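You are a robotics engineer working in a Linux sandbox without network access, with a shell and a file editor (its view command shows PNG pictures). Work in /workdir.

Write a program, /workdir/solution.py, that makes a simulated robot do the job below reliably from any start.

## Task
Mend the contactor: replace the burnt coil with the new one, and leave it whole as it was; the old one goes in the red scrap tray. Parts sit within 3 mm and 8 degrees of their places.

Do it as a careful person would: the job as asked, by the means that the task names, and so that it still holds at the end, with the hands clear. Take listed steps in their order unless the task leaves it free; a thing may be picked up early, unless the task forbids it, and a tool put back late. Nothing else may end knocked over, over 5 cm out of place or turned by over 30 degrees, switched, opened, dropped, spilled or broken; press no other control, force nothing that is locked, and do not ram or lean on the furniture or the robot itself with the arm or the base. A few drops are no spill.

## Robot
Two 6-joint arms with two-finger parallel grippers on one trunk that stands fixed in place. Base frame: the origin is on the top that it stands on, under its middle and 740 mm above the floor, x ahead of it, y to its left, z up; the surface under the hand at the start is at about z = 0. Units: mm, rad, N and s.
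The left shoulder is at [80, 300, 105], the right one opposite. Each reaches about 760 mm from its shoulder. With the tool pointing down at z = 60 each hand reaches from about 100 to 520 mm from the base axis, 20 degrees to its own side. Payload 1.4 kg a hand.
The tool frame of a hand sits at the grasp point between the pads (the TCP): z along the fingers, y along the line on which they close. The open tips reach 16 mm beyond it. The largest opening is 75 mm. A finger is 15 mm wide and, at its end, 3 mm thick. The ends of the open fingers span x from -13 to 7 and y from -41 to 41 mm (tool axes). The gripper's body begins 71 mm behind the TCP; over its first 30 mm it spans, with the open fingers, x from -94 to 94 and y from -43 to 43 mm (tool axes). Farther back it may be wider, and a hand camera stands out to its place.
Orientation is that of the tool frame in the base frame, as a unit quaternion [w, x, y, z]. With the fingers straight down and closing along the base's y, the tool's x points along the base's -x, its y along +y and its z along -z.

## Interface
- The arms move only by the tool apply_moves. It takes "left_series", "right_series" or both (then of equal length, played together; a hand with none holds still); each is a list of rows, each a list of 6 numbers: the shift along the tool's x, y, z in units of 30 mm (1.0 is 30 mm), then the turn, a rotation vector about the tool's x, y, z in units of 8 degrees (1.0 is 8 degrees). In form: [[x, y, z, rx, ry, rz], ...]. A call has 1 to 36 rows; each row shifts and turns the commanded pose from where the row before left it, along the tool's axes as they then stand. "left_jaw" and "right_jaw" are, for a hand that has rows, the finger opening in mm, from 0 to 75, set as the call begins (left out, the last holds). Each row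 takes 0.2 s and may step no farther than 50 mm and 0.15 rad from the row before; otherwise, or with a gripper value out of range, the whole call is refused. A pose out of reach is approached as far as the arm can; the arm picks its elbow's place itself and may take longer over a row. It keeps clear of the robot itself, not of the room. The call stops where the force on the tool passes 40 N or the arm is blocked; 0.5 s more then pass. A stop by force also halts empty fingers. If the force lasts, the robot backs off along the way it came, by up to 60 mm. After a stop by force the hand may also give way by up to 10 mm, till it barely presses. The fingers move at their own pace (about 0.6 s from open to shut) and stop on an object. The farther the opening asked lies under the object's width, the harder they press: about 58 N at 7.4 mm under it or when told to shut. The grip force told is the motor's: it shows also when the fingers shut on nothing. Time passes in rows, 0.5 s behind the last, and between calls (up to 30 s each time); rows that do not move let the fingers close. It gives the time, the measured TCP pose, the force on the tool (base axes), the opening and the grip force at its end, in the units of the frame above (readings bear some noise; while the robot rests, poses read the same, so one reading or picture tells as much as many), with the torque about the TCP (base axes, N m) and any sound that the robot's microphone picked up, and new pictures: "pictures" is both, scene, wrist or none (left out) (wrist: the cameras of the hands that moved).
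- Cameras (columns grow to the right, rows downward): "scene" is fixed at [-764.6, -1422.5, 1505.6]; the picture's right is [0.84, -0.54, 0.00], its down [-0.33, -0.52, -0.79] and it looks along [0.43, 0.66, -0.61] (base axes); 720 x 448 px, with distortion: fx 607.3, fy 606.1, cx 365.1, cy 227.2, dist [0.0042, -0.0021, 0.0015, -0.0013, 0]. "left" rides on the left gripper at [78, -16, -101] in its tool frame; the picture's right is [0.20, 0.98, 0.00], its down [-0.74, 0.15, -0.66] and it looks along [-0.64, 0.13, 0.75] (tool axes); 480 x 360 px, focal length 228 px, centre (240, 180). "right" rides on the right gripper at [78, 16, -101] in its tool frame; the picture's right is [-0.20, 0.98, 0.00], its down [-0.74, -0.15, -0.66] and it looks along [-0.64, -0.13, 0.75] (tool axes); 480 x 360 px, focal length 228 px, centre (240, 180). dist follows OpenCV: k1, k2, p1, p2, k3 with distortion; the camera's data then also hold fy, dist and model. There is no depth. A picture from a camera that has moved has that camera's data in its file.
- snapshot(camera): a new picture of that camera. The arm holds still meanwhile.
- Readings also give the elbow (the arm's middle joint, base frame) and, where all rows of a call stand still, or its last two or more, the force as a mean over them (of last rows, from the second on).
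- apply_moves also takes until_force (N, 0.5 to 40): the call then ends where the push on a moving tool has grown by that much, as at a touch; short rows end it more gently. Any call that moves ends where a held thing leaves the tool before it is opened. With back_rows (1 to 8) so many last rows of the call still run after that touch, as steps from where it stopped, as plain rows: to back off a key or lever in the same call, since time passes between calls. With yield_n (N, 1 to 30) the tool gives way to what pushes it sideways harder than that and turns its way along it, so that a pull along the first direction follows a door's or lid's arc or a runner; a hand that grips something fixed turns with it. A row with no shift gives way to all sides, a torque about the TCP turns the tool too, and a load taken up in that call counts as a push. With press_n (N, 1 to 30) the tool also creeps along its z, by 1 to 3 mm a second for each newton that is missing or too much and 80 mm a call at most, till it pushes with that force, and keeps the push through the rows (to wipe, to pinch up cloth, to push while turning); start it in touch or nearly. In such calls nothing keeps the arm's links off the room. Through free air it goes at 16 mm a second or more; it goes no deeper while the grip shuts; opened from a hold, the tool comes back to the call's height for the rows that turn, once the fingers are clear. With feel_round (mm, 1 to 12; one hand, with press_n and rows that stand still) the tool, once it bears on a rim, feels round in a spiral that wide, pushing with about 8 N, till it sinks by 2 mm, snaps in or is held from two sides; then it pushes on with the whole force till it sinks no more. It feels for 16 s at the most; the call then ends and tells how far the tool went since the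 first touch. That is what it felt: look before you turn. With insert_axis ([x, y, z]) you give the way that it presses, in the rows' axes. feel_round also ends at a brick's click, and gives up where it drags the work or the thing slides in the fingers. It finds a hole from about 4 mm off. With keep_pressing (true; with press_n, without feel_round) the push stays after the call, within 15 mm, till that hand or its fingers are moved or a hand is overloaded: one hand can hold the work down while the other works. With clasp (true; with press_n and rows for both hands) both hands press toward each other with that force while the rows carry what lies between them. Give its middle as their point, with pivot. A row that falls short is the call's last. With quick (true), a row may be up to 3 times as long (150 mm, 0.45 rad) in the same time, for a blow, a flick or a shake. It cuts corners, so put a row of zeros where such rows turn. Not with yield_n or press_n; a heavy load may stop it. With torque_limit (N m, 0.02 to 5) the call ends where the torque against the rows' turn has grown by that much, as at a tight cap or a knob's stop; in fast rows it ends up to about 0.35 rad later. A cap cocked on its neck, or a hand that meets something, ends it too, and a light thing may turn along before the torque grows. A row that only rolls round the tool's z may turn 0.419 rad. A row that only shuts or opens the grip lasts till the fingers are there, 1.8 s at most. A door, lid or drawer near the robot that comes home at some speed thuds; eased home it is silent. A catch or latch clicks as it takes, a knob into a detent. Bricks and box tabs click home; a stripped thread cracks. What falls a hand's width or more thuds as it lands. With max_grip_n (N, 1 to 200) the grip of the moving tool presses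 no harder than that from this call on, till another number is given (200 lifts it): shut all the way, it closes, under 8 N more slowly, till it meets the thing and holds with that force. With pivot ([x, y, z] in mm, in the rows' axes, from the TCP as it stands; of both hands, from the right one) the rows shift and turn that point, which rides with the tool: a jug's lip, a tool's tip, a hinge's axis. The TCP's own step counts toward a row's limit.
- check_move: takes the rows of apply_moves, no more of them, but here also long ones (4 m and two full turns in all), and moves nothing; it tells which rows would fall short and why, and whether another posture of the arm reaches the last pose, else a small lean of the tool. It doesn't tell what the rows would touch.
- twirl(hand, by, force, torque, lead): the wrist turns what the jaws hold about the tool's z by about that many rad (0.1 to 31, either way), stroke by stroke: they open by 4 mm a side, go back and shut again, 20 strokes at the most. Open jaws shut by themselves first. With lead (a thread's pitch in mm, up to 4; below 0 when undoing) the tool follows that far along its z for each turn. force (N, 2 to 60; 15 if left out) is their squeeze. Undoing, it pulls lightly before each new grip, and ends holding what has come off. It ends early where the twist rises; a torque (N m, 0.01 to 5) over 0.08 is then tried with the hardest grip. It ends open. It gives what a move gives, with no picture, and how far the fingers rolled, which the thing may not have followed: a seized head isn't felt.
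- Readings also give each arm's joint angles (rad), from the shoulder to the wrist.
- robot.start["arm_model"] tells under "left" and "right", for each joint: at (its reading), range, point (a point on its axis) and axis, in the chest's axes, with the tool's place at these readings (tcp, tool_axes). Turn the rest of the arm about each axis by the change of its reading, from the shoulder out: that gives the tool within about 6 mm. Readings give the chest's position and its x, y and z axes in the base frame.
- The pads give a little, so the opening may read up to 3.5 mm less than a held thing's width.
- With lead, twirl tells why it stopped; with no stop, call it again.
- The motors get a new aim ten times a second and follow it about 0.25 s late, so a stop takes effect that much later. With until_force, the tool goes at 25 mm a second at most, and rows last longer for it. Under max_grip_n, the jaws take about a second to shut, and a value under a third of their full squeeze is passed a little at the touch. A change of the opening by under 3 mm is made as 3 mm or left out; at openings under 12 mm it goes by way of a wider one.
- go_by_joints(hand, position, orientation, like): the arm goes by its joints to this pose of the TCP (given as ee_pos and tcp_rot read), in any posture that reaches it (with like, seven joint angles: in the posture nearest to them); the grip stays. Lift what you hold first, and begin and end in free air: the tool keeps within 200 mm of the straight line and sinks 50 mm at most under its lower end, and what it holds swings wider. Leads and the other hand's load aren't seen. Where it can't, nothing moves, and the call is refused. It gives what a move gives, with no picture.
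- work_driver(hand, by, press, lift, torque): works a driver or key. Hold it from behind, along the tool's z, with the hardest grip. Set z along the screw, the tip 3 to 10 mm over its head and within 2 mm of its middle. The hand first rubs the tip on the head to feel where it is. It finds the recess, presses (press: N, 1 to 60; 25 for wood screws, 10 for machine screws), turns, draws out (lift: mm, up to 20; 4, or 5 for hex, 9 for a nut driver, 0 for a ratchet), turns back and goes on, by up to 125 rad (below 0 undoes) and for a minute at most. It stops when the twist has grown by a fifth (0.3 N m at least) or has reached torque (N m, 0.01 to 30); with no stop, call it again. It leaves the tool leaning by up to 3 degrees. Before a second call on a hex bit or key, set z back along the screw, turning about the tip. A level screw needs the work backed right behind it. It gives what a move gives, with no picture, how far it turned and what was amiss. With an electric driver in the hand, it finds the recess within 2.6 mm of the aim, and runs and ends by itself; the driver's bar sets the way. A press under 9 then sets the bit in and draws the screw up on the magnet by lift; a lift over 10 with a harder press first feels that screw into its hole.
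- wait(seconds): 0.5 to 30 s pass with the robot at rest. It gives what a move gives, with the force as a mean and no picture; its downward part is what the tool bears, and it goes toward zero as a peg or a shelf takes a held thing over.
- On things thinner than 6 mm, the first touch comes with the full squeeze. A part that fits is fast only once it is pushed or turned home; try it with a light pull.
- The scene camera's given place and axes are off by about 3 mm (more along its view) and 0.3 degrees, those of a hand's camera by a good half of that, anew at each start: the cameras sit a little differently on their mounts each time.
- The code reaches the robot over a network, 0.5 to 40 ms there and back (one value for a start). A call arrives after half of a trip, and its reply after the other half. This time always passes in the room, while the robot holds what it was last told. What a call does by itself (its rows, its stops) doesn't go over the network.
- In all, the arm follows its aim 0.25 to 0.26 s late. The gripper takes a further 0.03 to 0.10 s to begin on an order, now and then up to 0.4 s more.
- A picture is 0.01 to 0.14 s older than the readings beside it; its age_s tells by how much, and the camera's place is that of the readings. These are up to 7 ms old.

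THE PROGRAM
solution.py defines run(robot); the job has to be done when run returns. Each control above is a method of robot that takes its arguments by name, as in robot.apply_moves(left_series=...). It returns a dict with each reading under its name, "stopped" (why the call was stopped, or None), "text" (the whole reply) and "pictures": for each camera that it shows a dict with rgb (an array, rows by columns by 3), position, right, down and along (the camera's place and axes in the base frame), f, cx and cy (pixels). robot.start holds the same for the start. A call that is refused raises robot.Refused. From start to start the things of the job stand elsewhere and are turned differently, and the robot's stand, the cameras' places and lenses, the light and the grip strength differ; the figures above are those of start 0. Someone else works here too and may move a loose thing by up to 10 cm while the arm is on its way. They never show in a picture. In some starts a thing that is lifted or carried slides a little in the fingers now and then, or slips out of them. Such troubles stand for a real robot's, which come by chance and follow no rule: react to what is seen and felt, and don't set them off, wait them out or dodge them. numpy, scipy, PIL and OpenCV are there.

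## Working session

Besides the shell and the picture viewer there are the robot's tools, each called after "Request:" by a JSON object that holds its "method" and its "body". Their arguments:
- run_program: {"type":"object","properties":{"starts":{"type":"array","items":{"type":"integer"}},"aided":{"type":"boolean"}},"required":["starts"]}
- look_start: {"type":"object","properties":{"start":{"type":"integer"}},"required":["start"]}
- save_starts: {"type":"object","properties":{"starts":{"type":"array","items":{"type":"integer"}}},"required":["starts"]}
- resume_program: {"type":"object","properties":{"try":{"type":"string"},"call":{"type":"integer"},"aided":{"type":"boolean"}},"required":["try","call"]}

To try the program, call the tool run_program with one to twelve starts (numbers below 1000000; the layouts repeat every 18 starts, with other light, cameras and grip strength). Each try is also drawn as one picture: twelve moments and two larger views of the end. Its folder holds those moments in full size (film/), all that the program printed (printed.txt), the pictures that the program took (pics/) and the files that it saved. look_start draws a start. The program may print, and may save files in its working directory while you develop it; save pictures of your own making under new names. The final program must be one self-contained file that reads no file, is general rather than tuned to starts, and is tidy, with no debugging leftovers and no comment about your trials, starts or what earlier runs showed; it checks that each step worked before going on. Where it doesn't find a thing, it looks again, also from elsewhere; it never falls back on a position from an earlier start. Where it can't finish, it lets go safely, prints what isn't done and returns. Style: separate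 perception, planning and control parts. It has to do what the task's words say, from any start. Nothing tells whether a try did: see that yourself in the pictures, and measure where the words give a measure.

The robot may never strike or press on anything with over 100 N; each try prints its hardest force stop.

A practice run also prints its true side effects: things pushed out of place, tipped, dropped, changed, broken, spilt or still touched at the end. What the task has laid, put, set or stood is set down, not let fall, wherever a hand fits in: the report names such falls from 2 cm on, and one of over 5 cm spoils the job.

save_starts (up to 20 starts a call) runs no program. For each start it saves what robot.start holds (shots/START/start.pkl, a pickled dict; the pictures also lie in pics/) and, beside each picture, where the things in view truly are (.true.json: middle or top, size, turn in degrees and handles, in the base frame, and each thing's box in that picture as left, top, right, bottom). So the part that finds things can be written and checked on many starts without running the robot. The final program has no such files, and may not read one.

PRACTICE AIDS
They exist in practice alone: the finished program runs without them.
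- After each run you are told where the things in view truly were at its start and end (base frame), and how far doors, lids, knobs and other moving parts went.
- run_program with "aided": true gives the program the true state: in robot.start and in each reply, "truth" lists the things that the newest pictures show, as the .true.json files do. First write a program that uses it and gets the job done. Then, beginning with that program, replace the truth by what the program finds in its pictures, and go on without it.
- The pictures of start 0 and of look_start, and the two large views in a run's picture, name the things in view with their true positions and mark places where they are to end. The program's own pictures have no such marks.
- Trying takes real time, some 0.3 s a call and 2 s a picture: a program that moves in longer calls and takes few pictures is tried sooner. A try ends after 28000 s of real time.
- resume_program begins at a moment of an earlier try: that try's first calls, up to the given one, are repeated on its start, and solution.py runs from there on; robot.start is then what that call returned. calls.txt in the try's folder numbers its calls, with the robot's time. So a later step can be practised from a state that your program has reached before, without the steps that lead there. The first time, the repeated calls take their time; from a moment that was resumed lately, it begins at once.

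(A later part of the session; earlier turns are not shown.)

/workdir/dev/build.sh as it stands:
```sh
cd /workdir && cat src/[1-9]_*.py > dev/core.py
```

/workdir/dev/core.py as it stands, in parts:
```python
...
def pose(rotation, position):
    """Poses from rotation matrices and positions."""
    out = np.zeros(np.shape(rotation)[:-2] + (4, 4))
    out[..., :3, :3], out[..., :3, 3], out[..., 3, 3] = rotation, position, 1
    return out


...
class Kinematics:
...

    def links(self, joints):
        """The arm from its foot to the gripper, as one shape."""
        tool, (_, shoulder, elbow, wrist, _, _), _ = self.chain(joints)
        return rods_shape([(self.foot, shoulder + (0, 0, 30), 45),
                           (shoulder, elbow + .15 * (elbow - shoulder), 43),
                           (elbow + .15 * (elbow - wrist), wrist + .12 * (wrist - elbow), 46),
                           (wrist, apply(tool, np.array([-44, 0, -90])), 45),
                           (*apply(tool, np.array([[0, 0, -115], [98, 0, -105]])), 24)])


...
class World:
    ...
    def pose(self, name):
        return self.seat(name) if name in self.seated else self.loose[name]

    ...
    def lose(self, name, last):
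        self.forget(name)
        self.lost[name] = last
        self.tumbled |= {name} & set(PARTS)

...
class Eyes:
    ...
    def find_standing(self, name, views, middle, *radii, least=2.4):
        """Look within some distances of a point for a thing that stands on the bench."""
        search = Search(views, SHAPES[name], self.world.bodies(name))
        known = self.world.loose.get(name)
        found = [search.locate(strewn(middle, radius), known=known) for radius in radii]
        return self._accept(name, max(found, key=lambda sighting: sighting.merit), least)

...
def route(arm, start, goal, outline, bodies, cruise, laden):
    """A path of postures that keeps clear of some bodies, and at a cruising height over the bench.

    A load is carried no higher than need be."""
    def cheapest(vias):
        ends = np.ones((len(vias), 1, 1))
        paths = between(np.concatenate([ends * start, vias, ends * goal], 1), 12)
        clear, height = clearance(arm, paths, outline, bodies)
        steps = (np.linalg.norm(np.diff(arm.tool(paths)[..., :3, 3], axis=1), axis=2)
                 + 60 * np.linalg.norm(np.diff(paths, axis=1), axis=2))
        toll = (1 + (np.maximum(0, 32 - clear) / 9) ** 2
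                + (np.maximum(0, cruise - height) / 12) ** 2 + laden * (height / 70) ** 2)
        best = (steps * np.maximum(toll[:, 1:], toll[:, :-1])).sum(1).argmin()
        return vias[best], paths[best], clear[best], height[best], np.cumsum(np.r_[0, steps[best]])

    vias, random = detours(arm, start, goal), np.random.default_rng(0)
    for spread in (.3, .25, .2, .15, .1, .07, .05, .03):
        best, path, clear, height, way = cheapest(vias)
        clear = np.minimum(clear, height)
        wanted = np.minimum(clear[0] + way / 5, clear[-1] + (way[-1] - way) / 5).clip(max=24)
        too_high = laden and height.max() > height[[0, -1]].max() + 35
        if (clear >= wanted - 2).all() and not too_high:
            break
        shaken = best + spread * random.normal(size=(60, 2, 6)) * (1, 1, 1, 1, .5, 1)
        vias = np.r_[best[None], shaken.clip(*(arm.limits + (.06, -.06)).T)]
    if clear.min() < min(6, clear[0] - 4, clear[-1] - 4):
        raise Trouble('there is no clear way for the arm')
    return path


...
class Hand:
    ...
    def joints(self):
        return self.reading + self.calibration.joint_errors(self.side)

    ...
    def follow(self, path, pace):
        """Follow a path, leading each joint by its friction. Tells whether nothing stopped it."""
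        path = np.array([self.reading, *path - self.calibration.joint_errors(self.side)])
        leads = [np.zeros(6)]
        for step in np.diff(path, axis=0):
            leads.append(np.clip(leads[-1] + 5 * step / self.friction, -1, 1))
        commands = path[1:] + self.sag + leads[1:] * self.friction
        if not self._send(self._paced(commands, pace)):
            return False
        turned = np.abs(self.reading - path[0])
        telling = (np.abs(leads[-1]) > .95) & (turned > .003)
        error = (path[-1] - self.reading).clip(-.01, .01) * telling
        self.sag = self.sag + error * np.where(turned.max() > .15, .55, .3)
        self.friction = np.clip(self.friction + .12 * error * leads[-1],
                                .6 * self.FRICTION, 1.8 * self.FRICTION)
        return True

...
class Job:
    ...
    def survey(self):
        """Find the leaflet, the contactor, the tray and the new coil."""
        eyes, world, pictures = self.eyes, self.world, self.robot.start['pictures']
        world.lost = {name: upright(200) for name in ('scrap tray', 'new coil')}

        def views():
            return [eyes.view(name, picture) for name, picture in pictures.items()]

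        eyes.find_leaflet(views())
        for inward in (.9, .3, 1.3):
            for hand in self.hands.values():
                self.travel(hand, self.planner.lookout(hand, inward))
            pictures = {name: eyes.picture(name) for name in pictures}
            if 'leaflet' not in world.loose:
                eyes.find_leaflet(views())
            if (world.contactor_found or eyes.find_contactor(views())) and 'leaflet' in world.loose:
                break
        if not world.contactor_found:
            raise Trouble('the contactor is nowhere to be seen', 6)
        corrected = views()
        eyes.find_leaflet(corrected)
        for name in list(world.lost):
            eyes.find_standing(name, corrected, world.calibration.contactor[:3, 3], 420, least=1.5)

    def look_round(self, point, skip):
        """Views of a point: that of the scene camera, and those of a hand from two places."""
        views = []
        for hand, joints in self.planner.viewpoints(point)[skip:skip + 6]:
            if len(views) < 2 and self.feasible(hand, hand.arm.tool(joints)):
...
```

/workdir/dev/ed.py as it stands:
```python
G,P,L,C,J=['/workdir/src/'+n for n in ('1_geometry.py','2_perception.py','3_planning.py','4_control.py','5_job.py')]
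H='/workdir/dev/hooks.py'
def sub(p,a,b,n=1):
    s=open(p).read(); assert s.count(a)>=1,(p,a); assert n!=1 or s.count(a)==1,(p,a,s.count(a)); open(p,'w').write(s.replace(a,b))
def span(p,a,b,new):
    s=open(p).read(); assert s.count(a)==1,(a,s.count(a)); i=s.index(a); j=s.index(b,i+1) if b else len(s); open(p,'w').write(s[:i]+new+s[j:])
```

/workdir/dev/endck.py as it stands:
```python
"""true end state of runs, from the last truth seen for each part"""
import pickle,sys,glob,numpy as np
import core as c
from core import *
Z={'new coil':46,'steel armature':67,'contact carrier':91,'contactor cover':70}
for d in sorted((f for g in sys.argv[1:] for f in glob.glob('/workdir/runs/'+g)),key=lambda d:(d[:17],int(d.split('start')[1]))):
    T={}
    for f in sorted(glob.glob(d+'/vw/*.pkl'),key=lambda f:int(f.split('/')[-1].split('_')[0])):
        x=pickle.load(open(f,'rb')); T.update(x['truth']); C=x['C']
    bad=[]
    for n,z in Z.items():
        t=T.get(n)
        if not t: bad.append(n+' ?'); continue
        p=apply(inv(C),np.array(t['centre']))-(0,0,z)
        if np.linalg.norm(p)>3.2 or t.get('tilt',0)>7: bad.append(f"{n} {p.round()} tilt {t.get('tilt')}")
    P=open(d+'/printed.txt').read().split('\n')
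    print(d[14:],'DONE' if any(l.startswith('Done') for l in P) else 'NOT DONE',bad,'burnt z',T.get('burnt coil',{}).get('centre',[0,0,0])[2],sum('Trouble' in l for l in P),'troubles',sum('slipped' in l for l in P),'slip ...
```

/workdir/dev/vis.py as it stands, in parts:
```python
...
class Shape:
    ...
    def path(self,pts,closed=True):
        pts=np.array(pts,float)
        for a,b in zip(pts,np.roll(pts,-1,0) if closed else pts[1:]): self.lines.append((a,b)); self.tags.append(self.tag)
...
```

View /tmp/v.png

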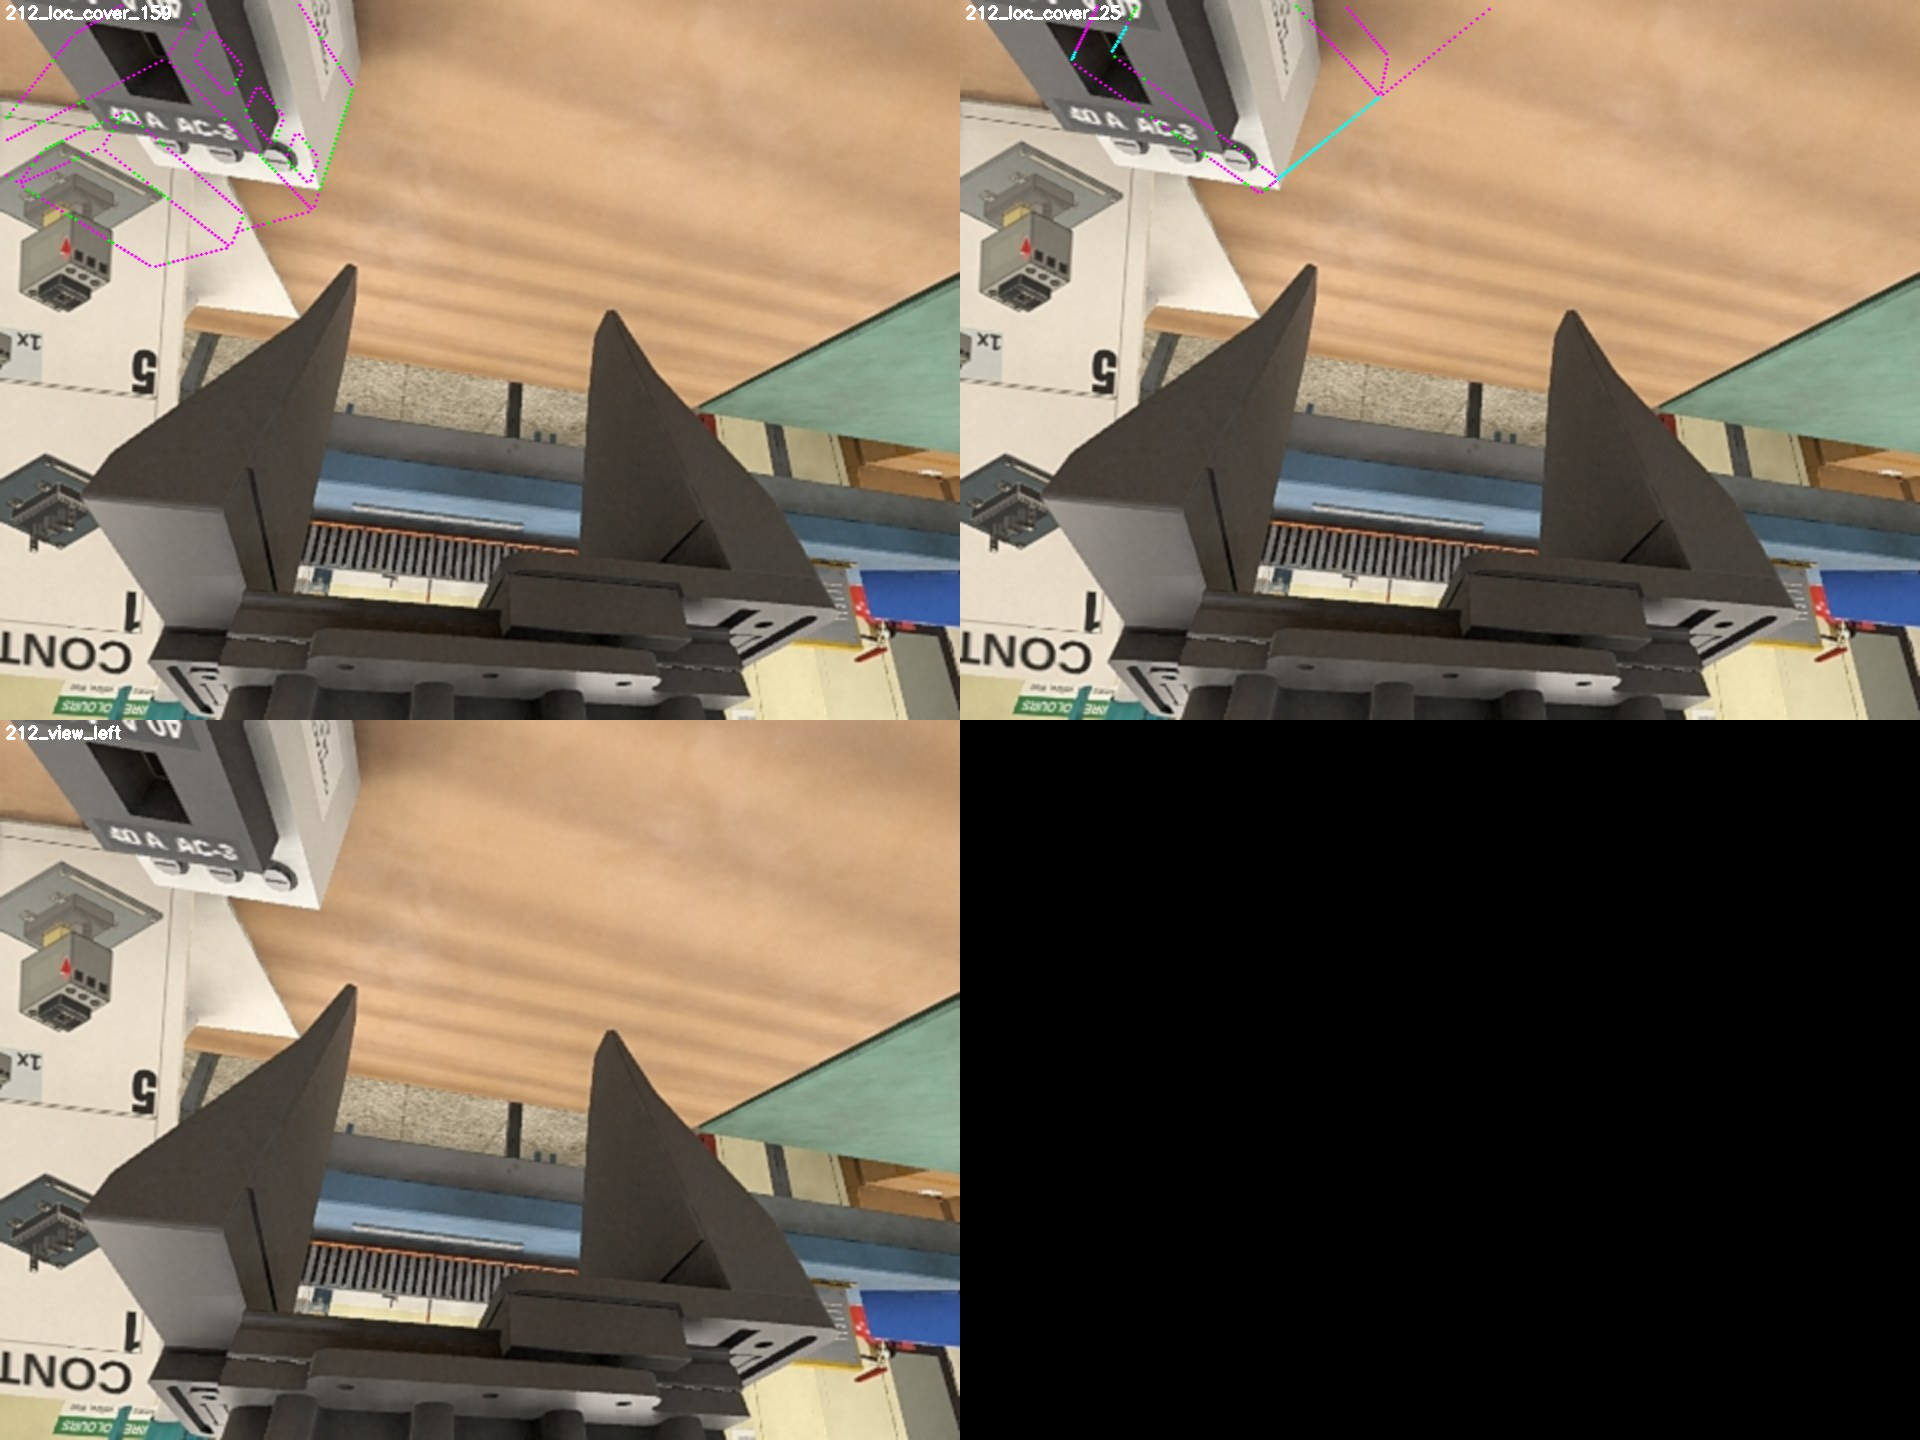

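```bash
cd /workdir/dev; export OMP_NUM_THREADS=1 OPENBLAS_NUM_THREADS=1; cat > t.py <<'E'
from ed import *
sub(C,"""        commands = path[1:] + self.sag + leads[1:] * self.friction
""","""        commands = self.arm.within_limits(path[1:] + self.sag + leads[1:] * self.friction, .005)
""")
sub(G,"""    def links(self, joints):
""","""    def within_limits(self, joints, room):
        return joints.clip(self.limits[:, 0] + room, self.limits[:, 1] - room)

    def links(self, joints):
""")
sub(L,"""shaken.clip(*(arm.limits + (.06, -.06)).T)]""","""arm.within_limits(shaken, .06)]""")
sub(J,"""        \"\"\"Find the leaflet, the contactor, the tray and the new coil.\"\"\"
""","""        \"\"\"Find the leaflet, the contactor, the tray and the new coil.

        A tray that is mostly hidden counts as lost, so that it gets a closer look.\"\"\"
""")
sub(J,"""420, least=1.5)
""","""420, least=1.5)
        if 'scrap tray' in world.loose:
            glimpse = world.pose('scrap tray')
            if not eyes.find_standing('scrap tray', corrected, glimpse[:3, 3], 25, least=4.7):
                world.lose('scrap tray', glimpse)
""")
E
python t.py && sh build.sh && python unused.py && awk 'length>100' core.py; diff core.py core_034.py; cat ../solution.py
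```

```text
def run
520,522d519
<     def within_limits(self, joints, room):
<         return joints.clip(self.limits[:, 0] + room, self.limits[:, 1] - room)
< 
1518c1515
<         vias = np.r_[best[None], arm.within_limits(shaken, .06)]
---
>         vias = np.r_[best[None], shaken.clip(*(arm.limits + (.06, -.06)).T)]
1999c1996
<         commands = self.arm.within_limits(path[1:] + self.sag + leads[1:] * self.friction, .005)
---
>         commands = path[1:] + self.sag + leads[1:] * self.friction
2211,2213c2208
<         """Find the leaflet, the contactor, the tray and the new coil.
< 
<         A tray that is mostly hidden counts as lost, so that it gets a closer look."""
---
>         """Find the leaflet, the contactor, the tray and the new coil."""
2235,2238d2229
<         if 'scrap tray' in world.loose:
<             glimpse = world.pose('scrap tray')
<             if not eyes.find_standing('scrap tray', corrected, glimpse[:3, 3], 25, least=4.7):
<                 world.lose('scrap tray', glimpse)
import sys; sys.path.insert(0,'/workdir/dev')
from shim import run
```

Request:
{"method": "run_program", "body": {"starts": [141,119,101,123,128,29,146,155,159,149,151,152], "aided": true}}

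```text
start 141: the program ran to its end; ended at 469 s after 260 calls; force stops 0; side effects: none; picture: runs/036_start141/film.png
truly, at the start (base frame, mm): new coil middle [134.0, -40.0, 15.0], turned 139.0 degrees; contactor cover middle [200.0, -200.0, 70.0], turned -90.0 degrees; red scrap tray top [220.0, -470.0, 3.0], turned -90.0 degrees; contactor leaflet middle [432.0, -140.0, 133.0], turned -94.0 degrees; red scrap tray middle [220.0, -470.0, 20.0], turned -90.0 degrees; sponge middle [770.0, 450.0, 136.0]; parts box middle [520.0, -670.0, 25.0], turned -96.0 degrees; duct cover middle [820.0, 150.0, 123.0], turned 90.0 degrees
truly, at the end (base frame, mm): new coil middle [200.0, -200.0, 46.0], turned 90.0 degrees; contactor cover middle [200.0, -200.0, 70.0], turned -90.0 degrees; burnt coil middle [218.0, -471.0, 18.0], turned -180.0 degrees; red scrap tray top [220.0, -470.0, 3.0], turned -90.0 degrees; red scrap tray middle [220.0, -470.0, 20.0], turned -90.0 degrees; contactor leaflet middle [432.0, -140.0, 133.0], turned -94.0 degrees; parts box middle [520.0, -670.0, 25.0], turned -96.0 degrees
Done: the contactor is whole with its new coil, the burnt one is in the scrap tray.
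calls 260 time 469 cpu 113

start 119: the program ran to its end; ended at 504 s after 265 calls; force stops 1, the hardest at 40 N; side effects: none; picture: runs/036_start119/film.png
truly, at the start (base frame, mm): new coil middle [302.0, 33.0, 15.0], turned 118.0 degrees; contactor cover middle [200.0, -200.0, 70.0], turned -90.0 degrees; red scrap tray top [220.0, -470.0, 3.0], turned -90.0 degrees; contactor leaflet middle [455.0, -173.0, 133.0], turned -91.0 degrees; red scrap tray middle [220.0, -470.0, 20.0], turned -90.0 degrees; parts box middle [520.0, -670.0, 25.0], turned -96.0 degrees; duct cover middle [820.0, 150.0, 123.0], turned 90.0 degrees
truly, at the end (base frame, mm): new coil middle [201.0, -200.0, 46.0], turned 90.0 degrees; contactor cover middle [200.0, -200.0, 70.0], turned -90.0 degrees; burnt coil middle [218.0, -473.0, 18.0], turned 180.0 degrees; red scrap tray top [220.0, -470.0, 3.0], turned -90.0 degrees; red scrap tray middle [220.0, -470.0, 20.0], turned -90.0 degrees; contactor leaflet middle [455.0, -173.0, 133.0], turned -91.0 degrees; parts box middle [520.0, -670.0, 25.0], turned -96.0 degrees
Trouble: the cover slipped out of the fingers.
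Done: the contactor is whole with its new coil, the burnt one is in the scrap tray.
calls 265 time 504 cpu 146

start 101: the program ran to its end; ended at 475 s after 262 calls; force stops 0; side effects: none; picture: runs/036_start101/film.png
truly, at the start (base frame, mm): new coil middle [302.0, 33.0, 15.0], turned 118.0 degrees; contactor cover middle [200.0, -200.0, 70.0], turned -90.0 degrees; red scrap tray top [220.0, -470.0, 3.0], turned -90.0 degrees; contactor leaflet middle [455.0, -173.0, 133.0], turned -91.0 degrees; red scrap tray middle [220.0, -470.0, 20.0], turned -90.0 degrees; parts box middle [520.0, -670.0, 25.0], turned -96.0 degrees; duct cover middle [820.0, 150.0, 123.0], turned 90.0 degrees
truly, at the end (base frame, mm): new coil middle [201.0, -199.0, 46.0], turned 90.0 degrees; contactor cover middle [200.0, -200.0, 70.0], turned -90.0 degrees; burnt coil middle [220.0, -470.0, 18.0], turned -179.0 degrees; red scrap tray top [220.0, -470.0, 3.0], turned -90.0 degrees; red scrap tray middle [220.0, -470.0, 20.0], turned -90.0 degrees; contactor leaflet middle [455.0, -173.0, 133.0], turned -91.0 degrees; parts box middle [520.0, -670.0, 25.0], turned -96.0 degrees
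Done: the contactor is whole with its new coil, the burnt one is in the scrap tray.
calls 262 time 475 cpu 123

start 123: the program ran to its end; ended at 462 s after 259 calls; force stops 0; side effects: none; picture: runs/036_start123/film.png
truly, at the start (base frame, mm): new coil middle [134.0, -40.0, 15.0], turned 139.0 degrees; contactor cover middle [200.0, -200.0, 70.0], turned -90.0 degrees; red scrap tray top [220.0, -470.0, 3.0], turned -90.0 degrees; contactor leaflet middle [432.0, -140.0, 133.0], turned -94.0 degrees; red scrap tray middle [220.0, -470.0, 20.0], turned -90.0 degrees; parts box middle [520.0, -670.0, 25.0], turned -96.0 degrees; duct cover middle [820.0, 150.0, 123.0], turned 90.0 degrees
truly, at the end (base frame, mm): new coil middle [200.0, -201.0, 46.0], turned 90.0 degrees; contactor cover middle [200.0, -200.0, 70.0], turned -90.0 degrees; burnt coil middle [226.0, -471.0, 18.0], turned -179.0 degrees; red scrap tray top [220.0, -470.0, 3.0], turned -90.0 degrees; red scrap tray middle [220.0, -470.0, 20.0], turned -90.0 degrees; contactor leaflet middle [432.0, -140.0, 133.0], turned -94.0 degrees; parts box middle [520.0, -670.0, 25.0], turned -96.0 degrees
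Done: the contactor is whole with its new coil, the burnt one is in the scrap tray.
calls 259 time 462 cpu 115

start 128: the program ran to its end; ended at 563 s after 293 calls; force stops 0; side effects: none; picture: runs/036_start128/film.png
truly, at the start (base frame, mm): new coil middle [165.0, 163.0, 15.0], turned 65.0 degrees; contact carrier middle [350.0, 100.0, 91.0], turned -90.0 degrees; contactor cover middle [350.0, 100.0, 70.0], turned -90.0 degrees; red scrap tray top [370.0, -170.0, 3.0], turned -90.0 degrees; red scrap tray middle [370.0, -170.0, 20.0], turned -90.0 degrees; contactor leaflet middle [580.0, 220.0, 133.0], turned -96.0 degrees; parts box middle [670.0, -370.0, 25.0], turned -96.0 degrees
truly, at the end (base frame, mm): contact carrier middle [351.0, 100.0, 91.0], turned -90.0 degrees; contactor cover middle [350.0, 100.0, 70.0], turned -90.0 degrees; burnt coil middle [369.0, -172.0, 18.0], turned 89.0 degrees; red scrap tray top [370.0, -170.0, 3.0], turned -90.0 degrees; red scrap tray middle [370.0, -170.0, 20.0], turned -90.0 degrees; contactor leaflet middle [580.0, 220.0, 133.0], turned -96.0 degrees
Trouble: the burnt coil slipped out of the fingers.
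Done: the contactor is whole with its new coil, the burnt one is in the scrap tray.
calls 293 time 563 cpu 151

start 29: the program ran to its end; ended at 462 s after 253 calls; force stops 0; side effects: none; picture: runs/036_start29/film.png
truly, at the start (base frame, mm): new coil middle [302.0, 33.0, 15.0], turned 118.0 degrees; contactor cover middle [200.0, -200.0, 70.0], turned -90.0 degrees; red scrap tray top [220.0, -470.0, 3.0], turned -90.0 degrees; contactor leaflet middle [455.0, -173.0, 133.0], turned -91.0 degrees; red scrap tray middle [220.0, -470.0, 20.0], turned -90.0 degrees; sponge middle [770.0, 450.0, 136.0]; parts box middle [520.0, -670.0, 25.0], turned -96.0 degrees; duct cover middle [820.0, 150.0, 123.0], turned 90.0 degrees
truly, at the end (base frame, mm): new coil middle [200.0, -201.0, 46.0], turned 90.0 degrees; contactor cover middle [200.0, -200.0, 70.0], turned -90.0 degrees; burnt coil middle [219.0, -473.0, 18.0], turned -89.0 degrees; red scrap tray top [220.0, -470.0, 3.0], turned -90.0 degrees; red scrap tray middle [220.0, -470.0, 20.0], turned -90.0 degrees; contactor leaflet middle [455.0, -173.0, 133.0], turned -91.0 degrees; parts box middle [520.0, -670.0, 25.0], turned -96.0 degrees
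Done: the contactor is whole with its new coil, the burnt one is in the scrap tray.
calls 253 time 462 cpu 121

start 146: the program ran to its end; ended at 487 s after 265 calls; force stops 0; side effects: none; picture: runs/036_start146/film.png
truly, at the start (base frame, mm): new coil middle [165.0, 163.0, 15.0], turned 65.0 degrees; contact carrier middle [350.0, 100.0, 91.0], turned -90.0 degrees; contactor cover middle [350.0, 100.0, 70.0], turned -90.0 degrees; red scrap tray top [370.0, -170.0, 3.0], turned -90.0 degrees; red scrap tray middle [370.0, -170.0, 20.0], turned -90.0 degrees; contactor leaflet middle [580.0, 220.0, 133.0], turned -96.0 degrees; parts box middle [670.0, -370.0, 25.0], turned -96.0 degrees
truly, at the end (base frame, mm): contact carrier middle [351.0, 99.0, 91.0], turned -90.0 degrees; contactor cover middle [350.0, 100.0, 70.0], turned -90.0 degrees; burnt coil middle [373.0, -168.0, 18.0], turned 0.0 degrees; red scrap tray top [370.0, -170.0, 3.0], turned -90.0 degrees; red scrap tray middle [370.0, -170.0, 20.0], turned -90.0 degrees; contactor leaflet middle [580.0, 220.0, 133.0], turned -96.0 degrees
Done: the contactor is whole with its new coil, the burnt one is in the scrap tray.
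calls 265 time 487 cpu 118

start 155: the program ran to its end; ended at 814 s after 435 calls; force stops 0; side effects: none; picture: runs/036_start155/film.png
truly, at the start (base frame, mm): new coil middle [302.0, 33.0, 15.0], turned 118.0 degrees; contact carrier middle [200.0, -200.0, 91.0], turned -90.0 degrees; contactor cover middle [200.0, -200.0, 70.0], turned -90.0 degrees; red scrap tray top [220.0, -470.0, 3.0], turned -90.0 degrees; contactor leaflet middle [455.0, -173.0, 133.0], turned -91.0 degrees; red scrap tray middle [220.0, -470.0, 20.0], turned -90.0 degrees; parts box middle [520.0, -670.0, 25.0], turned -96.0 degrees; duct cover middle [820.0, 150.0, 123.0], turned 90.0 degrees
truly, at the end (base frame, mm): steel armature middle [201.0, -201.0, 67.0], turned -90.0 degrees; contact carrier middle [201.0, -200.0, 91.0], turned -90.0 degrees; contactor cover middle [200.0, -200.0, 70.0], turned -90.0 degrees; burnt coil middle [218.0, -473.0, 18.0], turned -90.0 degrees; red scrap tray top [220.0, -470.0, 3.0], turned -90.0 degrees; red scrap tray middle [220.0, -470.0, 20.0], turned -90.0 degrees; contactor leaflet middle [455.0, -173.0, 133.0], turned -91.0 degrees; parts box middle [520.0, -670.0, 25.0], turned -96.0 degrees
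Trouble: the contact carrier slipped out of the fingers.
Trouble: the armature slipped out of the fingers.
Trouble: the contact carrier slipped out of the fingers.
Done: the contactor is whole with its new coil, the burnt one is in the scrap tray.
calls 435 time 814 cpu 215

start 159: the program ran to its end; ended at 538 s after 286 calls; force stops 0; side effects: none; picture: runs/036_start159/film.png
truly, at the start (base frame, mm): new coil middle [134.0, -40.0, 15.0], turned 139.0 degrees; contactor cover middle [200.0, -200.0, 70.0], turned -90.0 degrees; red scrap tray top [220.0, -470.0, 3.0], turned -90.0 degrees; contactor leaflet middle [432.0, -140.0, 133.0], turned -94.0 degrees; red scrap tray middle [220.0, -470.0, 20.0], turned -90.0 degrees; sponge middle [770.0, 450.0, 136.0]; parts box middle [520.0, -670.0, 25.0], turned -96.0 degrees; duct cover middle [820.0, 150.0, 123.0], turned 90.0 degrees
truly, at the end (base frame, mm): new coil middle [200.0, -200.0, 46.0], turned 90.0 degrees; steel armature middle [201.0, -200.0, 67.0], turned -90.0 degrees; contact carrier middle [200.0, -200.0, 91.0], turned -90.0 degrees; contactor cover middle [200.0, -200.0, 70.0], turned -90.0 degrees; burnt coil middle [220.0, -471.0, 18.0], turned -179.0 degrees; red scrap tray top [220.0, -470.0, 3.0], turned -90.0 degrees; red scrap tray middle [220.0, -470.0, 20.0], turned -90.0 degrees; contactor leaflet middle [432.0, -140.0, 133.0], turned -94.0 degrees; parts box middle [520.0, -670.0, 25.0], turned -96.0 degrees
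Trouble: the cover slipped out of the fingers.
Done: the contactor is whole with its new coil, the burnt one is in the scrap tray.
calls 286 time 538 cpu 139

start 149: the program ran to its end; ended at 496 s after 275 calls; force stops 0; side effects: none; picture: runs/036_start149/film.png
truly, at the start (base frame, mm): new coil middle [231.0, -16.0, 15.0], turned 168.0 degrees; contact carrier middle [300.0, -150.0, 91.0], turned -90.0 degrees; contactor cover middle [300.0, -150.0, 70.0], turned -90.0 degrees; red scrap tray top [320.0, -420.0, 3.0], turned -90.0 degrees; red scrap tray middle [320.0, -420.0, 20.0], turned -90.0 degrees; contactor leaflet middle [529.0, -67.0, 133.0], turned -84.0 degrees; parts box middle [620.0, -620.0, 25.0], turned -96.0 degrees
truly, at the end (base frame, mm): new coil middle [301.0, -150.0, 46.0], turned 90.0 degrees; contact carrier middle [300.0, -150.0, 91.0], turned -90.0 degrees; contactor cover middle [300.0, -150.0, 70.0], turned -90.0 degrees; burnt coil middle [318.0, -420.0, 18.0], turned 180.0 degrees; red scrap tray top [320.0, -420.0, 3.0], turned -90.0 degrees; red scrap tray middle [320.0, -420.0, 20.0], turned -90.0 degrees
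Trouble: the scrap tray has been moved.
Done: the contactor is whole with its new coil, the burnt one is in the scrap tray.
calls 275 time 496 cpu 133

start 151: the program ran to its end; ended at 509 s after 263 calls; force stops 0; side effects: none; picture: runs/036_start151/film.png
truly, at the start (base frame, mm): new coil middle [20.0, 88.0, 15.0], turned -23.0 degrees; contact carrier middle [200.0, -50.0, 91.0], turned -90.0 degrees; contactor cover middle [200.0, -50.0, 70.0], turned -90.0 degrees; red scrap tray top [220.0, -320.0, 3.0], turned -90.0 degrees; red scrap tray middle [220.0, -320.0, 20.0], turned -90.0 degrees; contactor leaflet middle [461.0, -98.0, 133.0], turned -93.0 degrees; parts box middle [520.0, -520.0, 25.0], turned -96.0 degrees; spray bottle middle [730.0, 50.0, 255.0], turned 90.0 degrees
truly, at the end (base frame, mm): contact carrier middle [201.0, -49.0, 91.0], turned -90.0 degrees; contactor cover middle [200.0, -50.0, 70.0], turned -90.0 degrees; burnt coil middle [219.0, -321.0, 18.0], turned 180.0 degrees; red scrap tray top [220.0, -320.0, 3.0], turned -90.0 degrees; red scrap tray middle [220.0, -320.0, 20.0], turned -90.0 degrees; parts box middle [520.0, -520.0, 25.0], turned -96.0 degrees; contactor leaflet middle [461.0, -98.0, 133.0], turned -93.0 degrees
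Done: the contactor is whole with its new coil, the burnt one is in the scrap tray.
calls 263 time 509 cpu 125

start 152: the program ran to its end; ended at 457 s after 253 calls; force stops 0; side effects: none; picture: runs/036_start152/film.png
truly, at the start (base frame, mm): new coil middle [114.0, -54.0, 15.0], turned 103.0 degrees; contactor cover middle [247.0, -106.0, 70.0], turned -45.0 degrees; red scrap tray top [453.0, -283.0, 3.0], turned -45.0 degrees; red scrap tray middle [453.0, -283.0, 20.0], turned -45.0 degrees; spray bottle middle [552.0, 339.0, 255.0], turned 135.0 degrees; contactor leaflet middle [467.0, 36.0, 133.0], turned -43.0 degrees; duct cover middle [438.0, 580.0, 123.0], turned 135.0 degrees; spray bottle trigger middle [577.0, 313.0, 345.0], turned to -0.0 degrees (shut 0.0, open 20.0); parts box middle [806.0, -212.0, 25.0], turned -51.0 degrees
truly, at the end (base frame, mm): new coil middle [248.0, -106.0, 46.0], turned 135.0 degrees; contactor cover middle [247.0, -106.0, 70.0], turned -45.0 degrees; burnt coil middle [453.0, -283.0, 18.0], turned -135.0 degrees; red scrap tray top [453.0, -283.0, 3.0], turned -45.0 degrees; duct cover middle [438.0, 580.0, 123.0], turned 135.0 degrees; red scrap tray middle [453.0, -283.0, 20.0], turned -45.0 degrees; spray bottle middle [552.0, 339.0, 255.0], turned 135.0 degrees; spray bottle trigger middle [577.0, 313.0, 345.0], turned to -0.0 degrees (shut 0.0, open 20.0)
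truly, parts that move: spray bottle trigger turns from 0 (shut) to 20 (open) degrees: -0 at the start, -0 to -0 on the way, -0 at the end
Done: the contactor is whole with its new coil, the burnt one is in the scrap tray.
calls 253 time 457 cpu 122
```

```bash
cd /workdir/dev; export OMP_NUM_THREADS=1 OPENBLAS_NUM_THREADS=1; cp core.py core_036.py; python endck.py '036*'; cd ..; for d in runs/036_*; do echo "$(basename $d)"; grep 'locate scrap tray' $d/log.txt | head -4 | sed 's/up \[[^]]*\]//' | cut -c1-190; done; n=$(grep -n "STOP" runs/036_start119/log.txt | head -1 | cut -d: -f1); sed -n "$((n-25)),$((n+14))p" runs/036_start119/log.txt | cut -c1-250
```

```text
036_start29 DONE [] burnt z 18.0 0 troubles 0 slips
036_start101 DONE [] burnt z 18.0 0 troubles 0 slips
036_start119 DONE [] burnt z 18.0 1 troubles 1 slips
036_start123 DONE [] burnt z 18.0 0 troubles 0 slips
036_start128 DONE [] burnt z 18.0 1 troubles 1 slips
036_start141 DONE [] burnt z 18.0 0 troubles 0 slips
036_start146 DONE [] burnt z 18.0 0 troubles 0 slips
036_start149 DONE [] burnt z 18.0 1 troubles 0 slips
036_start151 DONE [] burnt z 18.0 0 troubles 0 slips
036_start152 DONE [] burnt z 18.0 0 troubles 0 slips
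036_start155 DONE [] burnt z 18.0 3 troubles 3 slips
036_start159 DONE [] burnt z 18.0 1 troubles 1 slips
036_start101
[  5 t   9.7]    locate scrap tray standing r419 merit 3.8 score 1.49 q 0.96 n 21 [ 208.84 -468.72   -0.75] yaw -0.4 tilt 0.1  ERR [-4.5 -1.1 -0.7] yaw 0.1 1.8s
[  5 t   9.7]    locate scrap tray standing r25 merit 3.8 score 1.48 q 0.96 n 21 [ 208.79 -468.02   -0.63] yaw -0.7 tilt 0.1  ERR [-4.6 -0.4 -0.6] yaw -0.1 0.8s
[ 22 t  58.0]    locate scrap tray standing r219 merit 6.9 score 5.14 q 0.82 n 270 [ 201.62 -478.22   -1.68] yaw -0.7 tilt 0.4  ERR [-6.7 -5.3 -1.7] yaw 0.0 2.2s
[120 t 235.5]          locate scrap tray standing r25 merit 6.9 score 2.57 q 0.82 n 262 [ 199.56 -475.57    0.18] yaw -1.4 tilt 1.1  ERR [-2.7 -0.9  0.2] yaw -0.2 1.4s
036_start119
[  5 t   9.9]    locate scrap tray standing r419 merit 3.7 score 1.14 q 0.59 n 73 [ 209.88 -464.75   -1.59] yaw -0.0 tilt 0.2  ERR [ 0.4  6.6 -1.6] yaw 0.6 1.8s
[  5 t   9.9]    locate scrap tray standing r25 merit 3.6 score 1.07 q 0.59 n 73 [ 210.44 -465.38   -1.92] yaw 0.2 tilt 0.3  ERR [ 0.9  6.  -1.9] yaw 0.8 0.8s
[ 21 t  57.9]    locate scrap tray standing r219 merit 6.9 score 4.79 q 0.81 n 273 [ 203.01 -476.76   -1.1 ] yaw -0.7 tilt 1.0  ERR [-3.4 -2.9 -1.1] yaw 0.1 2.2s
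[ 57 t 122.0]    locate scrap tray standing r40 merit 6.4 score 2.71 q 0.72 n 312 [ 199.32 -474.3    -3.05] yaw -1.3 tilt 0.3  ERR [-3.3 -0.9 -3. ] yaw -0.3 1.4s
036_start123
[  5 t  10.1]    locate scrap tray standing r419 merit 3.7 score 1.05 q 0.64 n 67 [ 229.33 -471.6    -1.39] yaw 0.5 tilt 0.1  ERR [ 1.3 -1.  -1.4] yaw 0.1 1.7s
[  5 t  10.1]    locate scrap tray standing r25 merit 3.7 score 1.12 q 0.63 n 67 [ 229.23 -471.48   -1.32] yaw 0.5 tilt 0.1  ERR [ 1.2 -0.9 -1.3] yaw 0.1 0.9s
[ 13 t  42.3]    locate scrap tray standing r219 merit 6.8 score 4.20 q 0.83 n 178 [ 220.8  -472.34   -4.04] yaw 0.7 tilt 0.6  ERR [-7.2 -1.7 -4. ] yaw 0.3 2.2s
[110 t 216.8]          locate scrap tray standing r25 merit 5.4 score 1.68 q 0.69 n 245 [ 224.3  -473.24   -2.46] yaw -179.7 tilt 0.9  ERR [-2.   0.2 -2.5] yaw -0.1 1.3s
036_start128
[  5 t   9.5]    locate scrap tray standing r419 merit 4.3 score 1.86 q 0.67 n 45 [ 368.49 -177.27   -0.11] yaw -0.2 tilt 0.0  ERR [-2.  -4.4 -0.1] yaw -0.2 2.4s
[  5 t   9.5]    locate scrap tray standing r25 merit 4.2 score 1.84 q 0.67 n 45 [ 369.06 -177.01   -1.08] yaw -0.1 tilt 0.1  ERR [-1.4 -4.1 -1.1] yaw -0.2 1.4s
[ 13 t  39.2]    locate scrap tray standing r219 merit 7.0 score 3.59 q 0.85 n 225 [ 381.95 -169.89   -3.57] yaw 1.4 tilt 0.7  ERR [ 4.7  0.3 -3.6] yaw 0.8 2.1s
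[148 t 311.1]          locate scrap tray standing r25 merit 5.9 score 1.83 q 0.75 n 313 [ 377.04 -159.51   -2.28] yaw 1.3 tilt 0.5  ERR [-0.6 -1.  -2.3] yaw 0.1 1.5s
036_start141
[  5 t   9.5]    locate scrap tray standing r419 merit 4.2 score 1.44 q 0.72 n 52 [ 238.59 -525.06   -4.5 ] yaw 88.6 tilt 0.3  ERR [  8.3 -53.3  -4.5] yaw -2.5 1.9s
[  5 t   9.5]    locate scrap tray standing r25 merit 4.2 score 1.49 q 0.71 n 53 [ 239.06 -526.29   -5.21] yaw 88.3 tilt 0.3  ERR [  8.8 -54.5  -5.2] yaw -2.7 0.8s
[ 13 t  40.9]    locate scrap tray standing r219 merit 7.1 score 3.65 q 0.91 n 160 [ 218.28 -473.72   -5.22] yaw 0.9 tilt 0.5  ERR [-10.9  -1.4  -5.2] yaw -0.2 2.1s
[112 t 219.1]          locate scrap tray standing r25 merit 6.0 score 1.80 q 0.79 n 230 [ 216.26 -468.75   -3.7 ] yaw 0.4 tilt 0.7  ERR [-6.2  3.2 -3.7] yaw -0.0 1.4s
036_start146
[  5 t   9.5]    locate scrap tray standing r419 merit 6.1 score 2.77 q 0.70 n 175 [ 361.81 -170.45  -21.32] yaw 2.6 tilt 3.9  ERR [-11.   -0.8 -21.4] yaw 2.1 2.1s
[  5 t   9.5]    locate scrap tray standing r25 merit 6.1 score 3.08 q 0.70 n 175 [ 361.77 -170.48  -21.28] yaw 2.6 tilt 3.9  ERR [-11.1  -0.9 -21.3] yaw 2.1 1.4s
[115 t 225.2]          locate scrap tray standing r25 merit 5.9 score 2.61 q 0.62 n 309 [ 378.84 -155.93   -8.57] yaw 1.7 tilt 0.8  ERR [-0.2  3.8 -8.6] yaw 0.4 1.5s
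[115 t 225.2]          locate scrap tray standing r159 merit 5.8 score 2.33 q 0.66 n 222 [ 379.75 -192.02    7.14] yaw 91.9 tilt 1.0  ERR [ -0.6 -32.5   7.1] yaw 0.6 1.5s
036_start149
[  5 t  10.3]    locate scrap tray standing r419 merit 5.4 score 1.27 q 0.86 n 115 [ 336.92 -433.35   -1.66] yaw 90.4 tilt 0.6  ERR [ 12.  -14.9  -1.7] yaw 0.3 2.3s
[  5 t  10.3]    locate scrap tray standing r25 merit 5.2 score 1.12 q 0.87 n 114 [ 336.3  -433.3    -1.19] yaw 90.4 tilt 0.6  ERR [ 11.3 -14.8  -1.2] yaw 0.3 1.3s
[109 t 207.7]          locate scrap tray standing r25 merit 6.5 score 2.51 q 0.79 n 160 [ 326.74 -427.03   -3.59] yaw 0.5 tilt 0.9  ERR [-3.7 -2.8 -3.6] yaw 0.0 1.2s
[109 t 207.7]          locate scrap tray standing r159 merit 6.6 score 2.74 q 0.79 n 200 [ 299.51 -427.23   -3.21] yaw -179.5 tilt 0.9  ERR [-30.9  -2.8  -3.2] yaw 0.1 1.3s
036_start151
[  5 t  10.3]    locate scrap tray standing r419 merit 6.8 score 2.71 q 0.89 n 124 [ 223.46 -316.13   -7.59] yaw 0.7 tilt 0.9  ERR [ 2.   4.9 -7.6] yaw 0.6 2.3s
[  5 t  10.3]    locate scrap tray standing r25 merit 6.9 score 2.59 q 0.91 n 124 [ 223.65 -316.07   -7.81] yaw 0.6 tilt 0.9  ERR [ 2.3  5.  -7.8] yaw 0.5 1.5s
[120 t 241.6]          locate scrap tray standing r25 merit 6.6 score 2.17 q 0.82 n 275 [ 217.59 -323.32   -5.21] yaw 0.3 tilt 0.6  ERR [-7.2 -2.1 -5.2] yaw -0.2 1.6s
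[120 t 241.6]          locate scrap tray standing r159 merit 7.0 score 2.54 q 0.82 n 281 [ 216.54 -322.59   -2.15] yaw 0.4 tilt 0.8  ERR [-8.3 -1.3 -2.2] yaw -0.1 1.6s
036_start152
[  5 t  12.0]    locate scrap tray standing r419 merit 5.8 score 2.05 q 0.70 n 233 [ 462.08 -281.83   -5.06] yaw 44.9 tilt 0.6  ERR [ 4.5 -1.3 -5.1] yaw 0.2 2.4s
[  5 t  12.0]    locate scrap tray standing r25 merit 5.7 score 2.03 q 0.70 n 233 [ 462.08 -281.83   -5.07] yaw 44.9 tilt 0.6  ERR [ 4.5 -1.3 -5.1] yaw 0.2 1.1s
[112 t 213.2]          locate scrap tray standing r25 merit 6.7 score 2.31 q 0.82 n 262 [ 460.75 -287.84   -4.63] yaw 44.6 tilt 1.4  ERR [-4.6 -1.1 -4.6] yaw -0.3 1.5s
[112 t 213.2]          locate scrap tray standing r159 merit 6.7 score 2.33 q 0.82 n 262 [ 460.75 -287.83   -4.63] yaw 44.6 tilt 1.4  ERR [-4.6 -1.1 -4.6] yaw -0.3 1.7s
036_start155
[  5 t  10.3]    locate scrap tray standing r419 merit 3.8 score 1.48 q 0.54 n 71 [ 224.86 -474.12   -1.7 ] yaw 0.1 tilt 0.2  ERR [11.1 -3.4 -1.7] yaw 0.7 1.8s
[  5 t  10.3]    locate scrap tray standing r25 merit 3.7 score 1.44 q 0.54 n 72 [ 225.54 -475.23   -2.61] yaw 0.2 tilt 0.3  ERR [11.7 -4.6 -2.6] yaw 0.7 0.9s
[ 13 t  42.0]    locate scrap tray standing r219 merit 6.8 score 4.66 q 0.85 n 170 [ 209.38 -481.24   -5.09] yaw -0.6 tilt 0.5  ERR [ -4.9 -10.4  -5.1] yaw -0.1 2.2s
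[114 t 238.4]          locate scrap tray standing r25 merit 6.1 score 1.44 q 0.92 n 157 [ 200.33 -479.8    -0.43] yaw -1.4 tilt 0.9  ERR [-4.3 -4.  -0.4] yaw -0.5 1.3s
036_start159
[  5 t   9.6]    locate scrap tray standing r419 merit 3.9 score 1.30 q 0.69 n 52 [ 227.55 -476.84   -7.87] yaw -0.8 tilt 0.5  ERR [ 0.5 -7.1 -7.9] yaw -1.2 1.6s
[  5 t   9.6]    locate scrap tray standing r25 merit 4.0 score 1.24 q 0.72 n 52 [ 228.89 -480.57  -11.31] yaw -0.7 tilt 0.8  ERR [  1.8 -10.9 -11.3] yaw -1.1 0.8s
[ 13 t  42.3]    locate scrap tray standing r219 merit 6.8 score 4.87 q 0.80 n 250 [ 219.95 -471.34   -3.48] yaw 0.4 tilt 1.1  ERR [-6.4 -1.2 -3.5] yaw -0.0 2.1s
[110 t 217.8]          locate scrap tray standing r25 merit 6.2 score 2.22 q 0.74 n 266 [ 216.42 -473.58   -3.91] yaw 0.2 tilt 1.3  ERR [-9.4 -0.9 -3.9] yaw -0.2 1.5s
036_start29
[  5 t   9.5]    locate scrap tray standing r419 merit 3.4 score 1.43 q 0.52 n 49 [ 206.2  -472.83   -4.36] yaw 0.5 tilt 0.3  ERR [-6.1 -3.4 -4.4] yaw 1.3 1.8s
[  5 t   9.5]    locate scrap tray standing r25 merit 3.4 score 1.40 q 0.53 n 50 [ 210.63 -473.5    -4.86] yaw 0.6 tilt 0.3  ERR [-1.6 -4.  -4.9] yaw 1.4 0.8s
[ 21 t  56.6]    locate scrap tray standing r219 merit 6.5 score 4.48 q 0.75 n 257 [ 204.03 -480.66   -6.76] yaw 179.8 tilt 0.8  ERR [-11.3  -6.1  -6.8] yaw -0.0 2.2s
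[118 t 231.0]          locate scrap tray standing r25 merit 5.8 score 1.79 q 0.80 n 165 [ 199.97 -478.83    0.38] yaw 179.4 tilt 0.3  ERR [-5.8 -2.6  0.4] yaw 0.2 1.0s
[ 35 t  84.2]      > unsnap
[ 36 t  85.6]        move right 4r d=[-1.38  0.14 -3.76]  -> [ 196.4 -188.4   84.5] F[ 1.5 -0.1  0.4] w57.7 g49.1   
[ 37 t  86.9]        move right 4r d=[-1.86  0.2  -3.62]  -> [ 196.5 -188.4   84.6] F[ 0.9 -0.4 -4.5] w57.7 g49.2   
[ 38 t  88.3]        move right 4r d=[-1.57  0.05 -3.71]  -> [ 196.7 -188.8   84.5] F[-0.7 -0.7 -8.5] w57.7 g49.4   
[ 39 t  89.6]        move right 4r d=[-0.81 -0.11 -3.95]  -> [ 196.3 -189.1   84.6] F[ -1.2  -2.1 -13.3] w57.7 g49.4   
[ 40 t  91.0]        move right 4r d=[-0.59 -0.82 -4.06]  -> [ 194.2 -191.3   96.2] F[-0.1  0.1 -3.4] w57.7 g49.2 HEARD pop  
[ 40 t  91.0]      > rise 98.52 25
[ 40 t  91.0]        > go 3 8
[ 41 t  92.7]          move right 6r d=[ -7.39   3.86 -16.47]  -> [ 194.2 -190.4  115. ] F[-0.6 -1.4 -3.1] w57.7 g49.1   
[ 41 t  92.7]        > go 3 8
[ 42 t  94.5]          move right 6r d=[ -6.17   2.15 -21.52]  -> [ 193.9 -190.2  137.4] F[-0.6 -0.4 -4.4] w57.7 g48.8   
[ 42 t  94.5]          > nudge
[ 43 t  95.8]            move right 4r d=[-2.65  1.13 -1.71]  -> [ 195.  -189.6  138.7] F[-0.7  0.2 -3.6] w57.7 g49.0   
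[ 43 t  95.8]        > go 3 8
[ 44 t  97.6]          move right 6r d=[ -5.02   0.44 -19.49]  -> [ 195.4 -189.7  158.5] F[-1.  -0.9 -3.9] w57.7 g49.6   
[ 44 t  97.6]        > go 3 8
[ 45 t  99.3]          move right 6r d=[ -4.97   2.58 -21.27]  -> [ 194.6 -188.9  180.8] F[-0.1 -0.7 -3.6] w57.7 g49.4   
[ 46 t  99.3]      snapshot right
[ 46 t  99.3]      view right anchored=True q=0.89 n=76 innov [-0.16 -0.71  0.04] [1.58 1.44 1.79] True mah 1/226 q0=0.90 C=[ 187.25 -203.22    0.  ] yaw -1.0 tilt 0.0
[ 46 t  99.3]      held cover True q 0.56 n 534 change [-0.17 -0.26  0.11] [ 0.24 -0.29  0.1 ] rel [ -2.35  -0.84 121.58] [-0.42  0.47  0.27] ERR [ 2.   0.5 -1.4] yaw 0.3
[ 46 t  99.3]      > rise 3.54650701501798
[ 46 t  99.3]        > go 6 14
[ 46 t  99.3]    > put_down bench right
[ 46 t  99.3]      > carry right
[ 46 t  99.3]        > travel right
[ 47 t 109.4]          move right 30r d=[-324.95  -73.14  158.56]  -> [ 388.2 -473.6   94. ] F[0.  0.4 1.8] w48.0 g0.0  STOP stopped in row 30 (right hand): the held thing left the tool; the commanded pose is now the measured one 
[ 47 t 109.4]          TROUBLE Trouble('the cover slipped out of the fingers')
[ 47 t 109.4]  > recover
[ 47 t 109.4]    > back_off left
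[ 48 t 110.8]      move left 4r d=[-2.3   2.15 -0.11]  -> [211.6 410.3 187.8] F[-0.8 -0.2 -0.6] w75.0 g0.1   
[ 48 t 110.8]      > rise -23.579814203292955
[ 48 t 110.8]    > back_off right
[ 49 t 112.1]      move right 4r d=[-3.1   0.99 -1.9 ]  -> [ 388.3 -473.9   94.4] F[-0.8  0.  -0.6] w48.0 g0.0   
[ 49 t 112.1]      > rise 69.91220593408846
[ 49 t 112.1]        > go 6 14
[ 50 t 114.4]          move right 9r d=[-22.81   5.12 -68.18]  -> [ 389.6 -473.7  169.6] F[-1.8  0.9 -1.4] w48.0 g0.0   
[ 50 t 114.4]  > hunt cover
[ 50 t 114.4]    > look_round 0
[ 50 t 114.4]      > feasible right
[ 50 t 114.4]        > park
```

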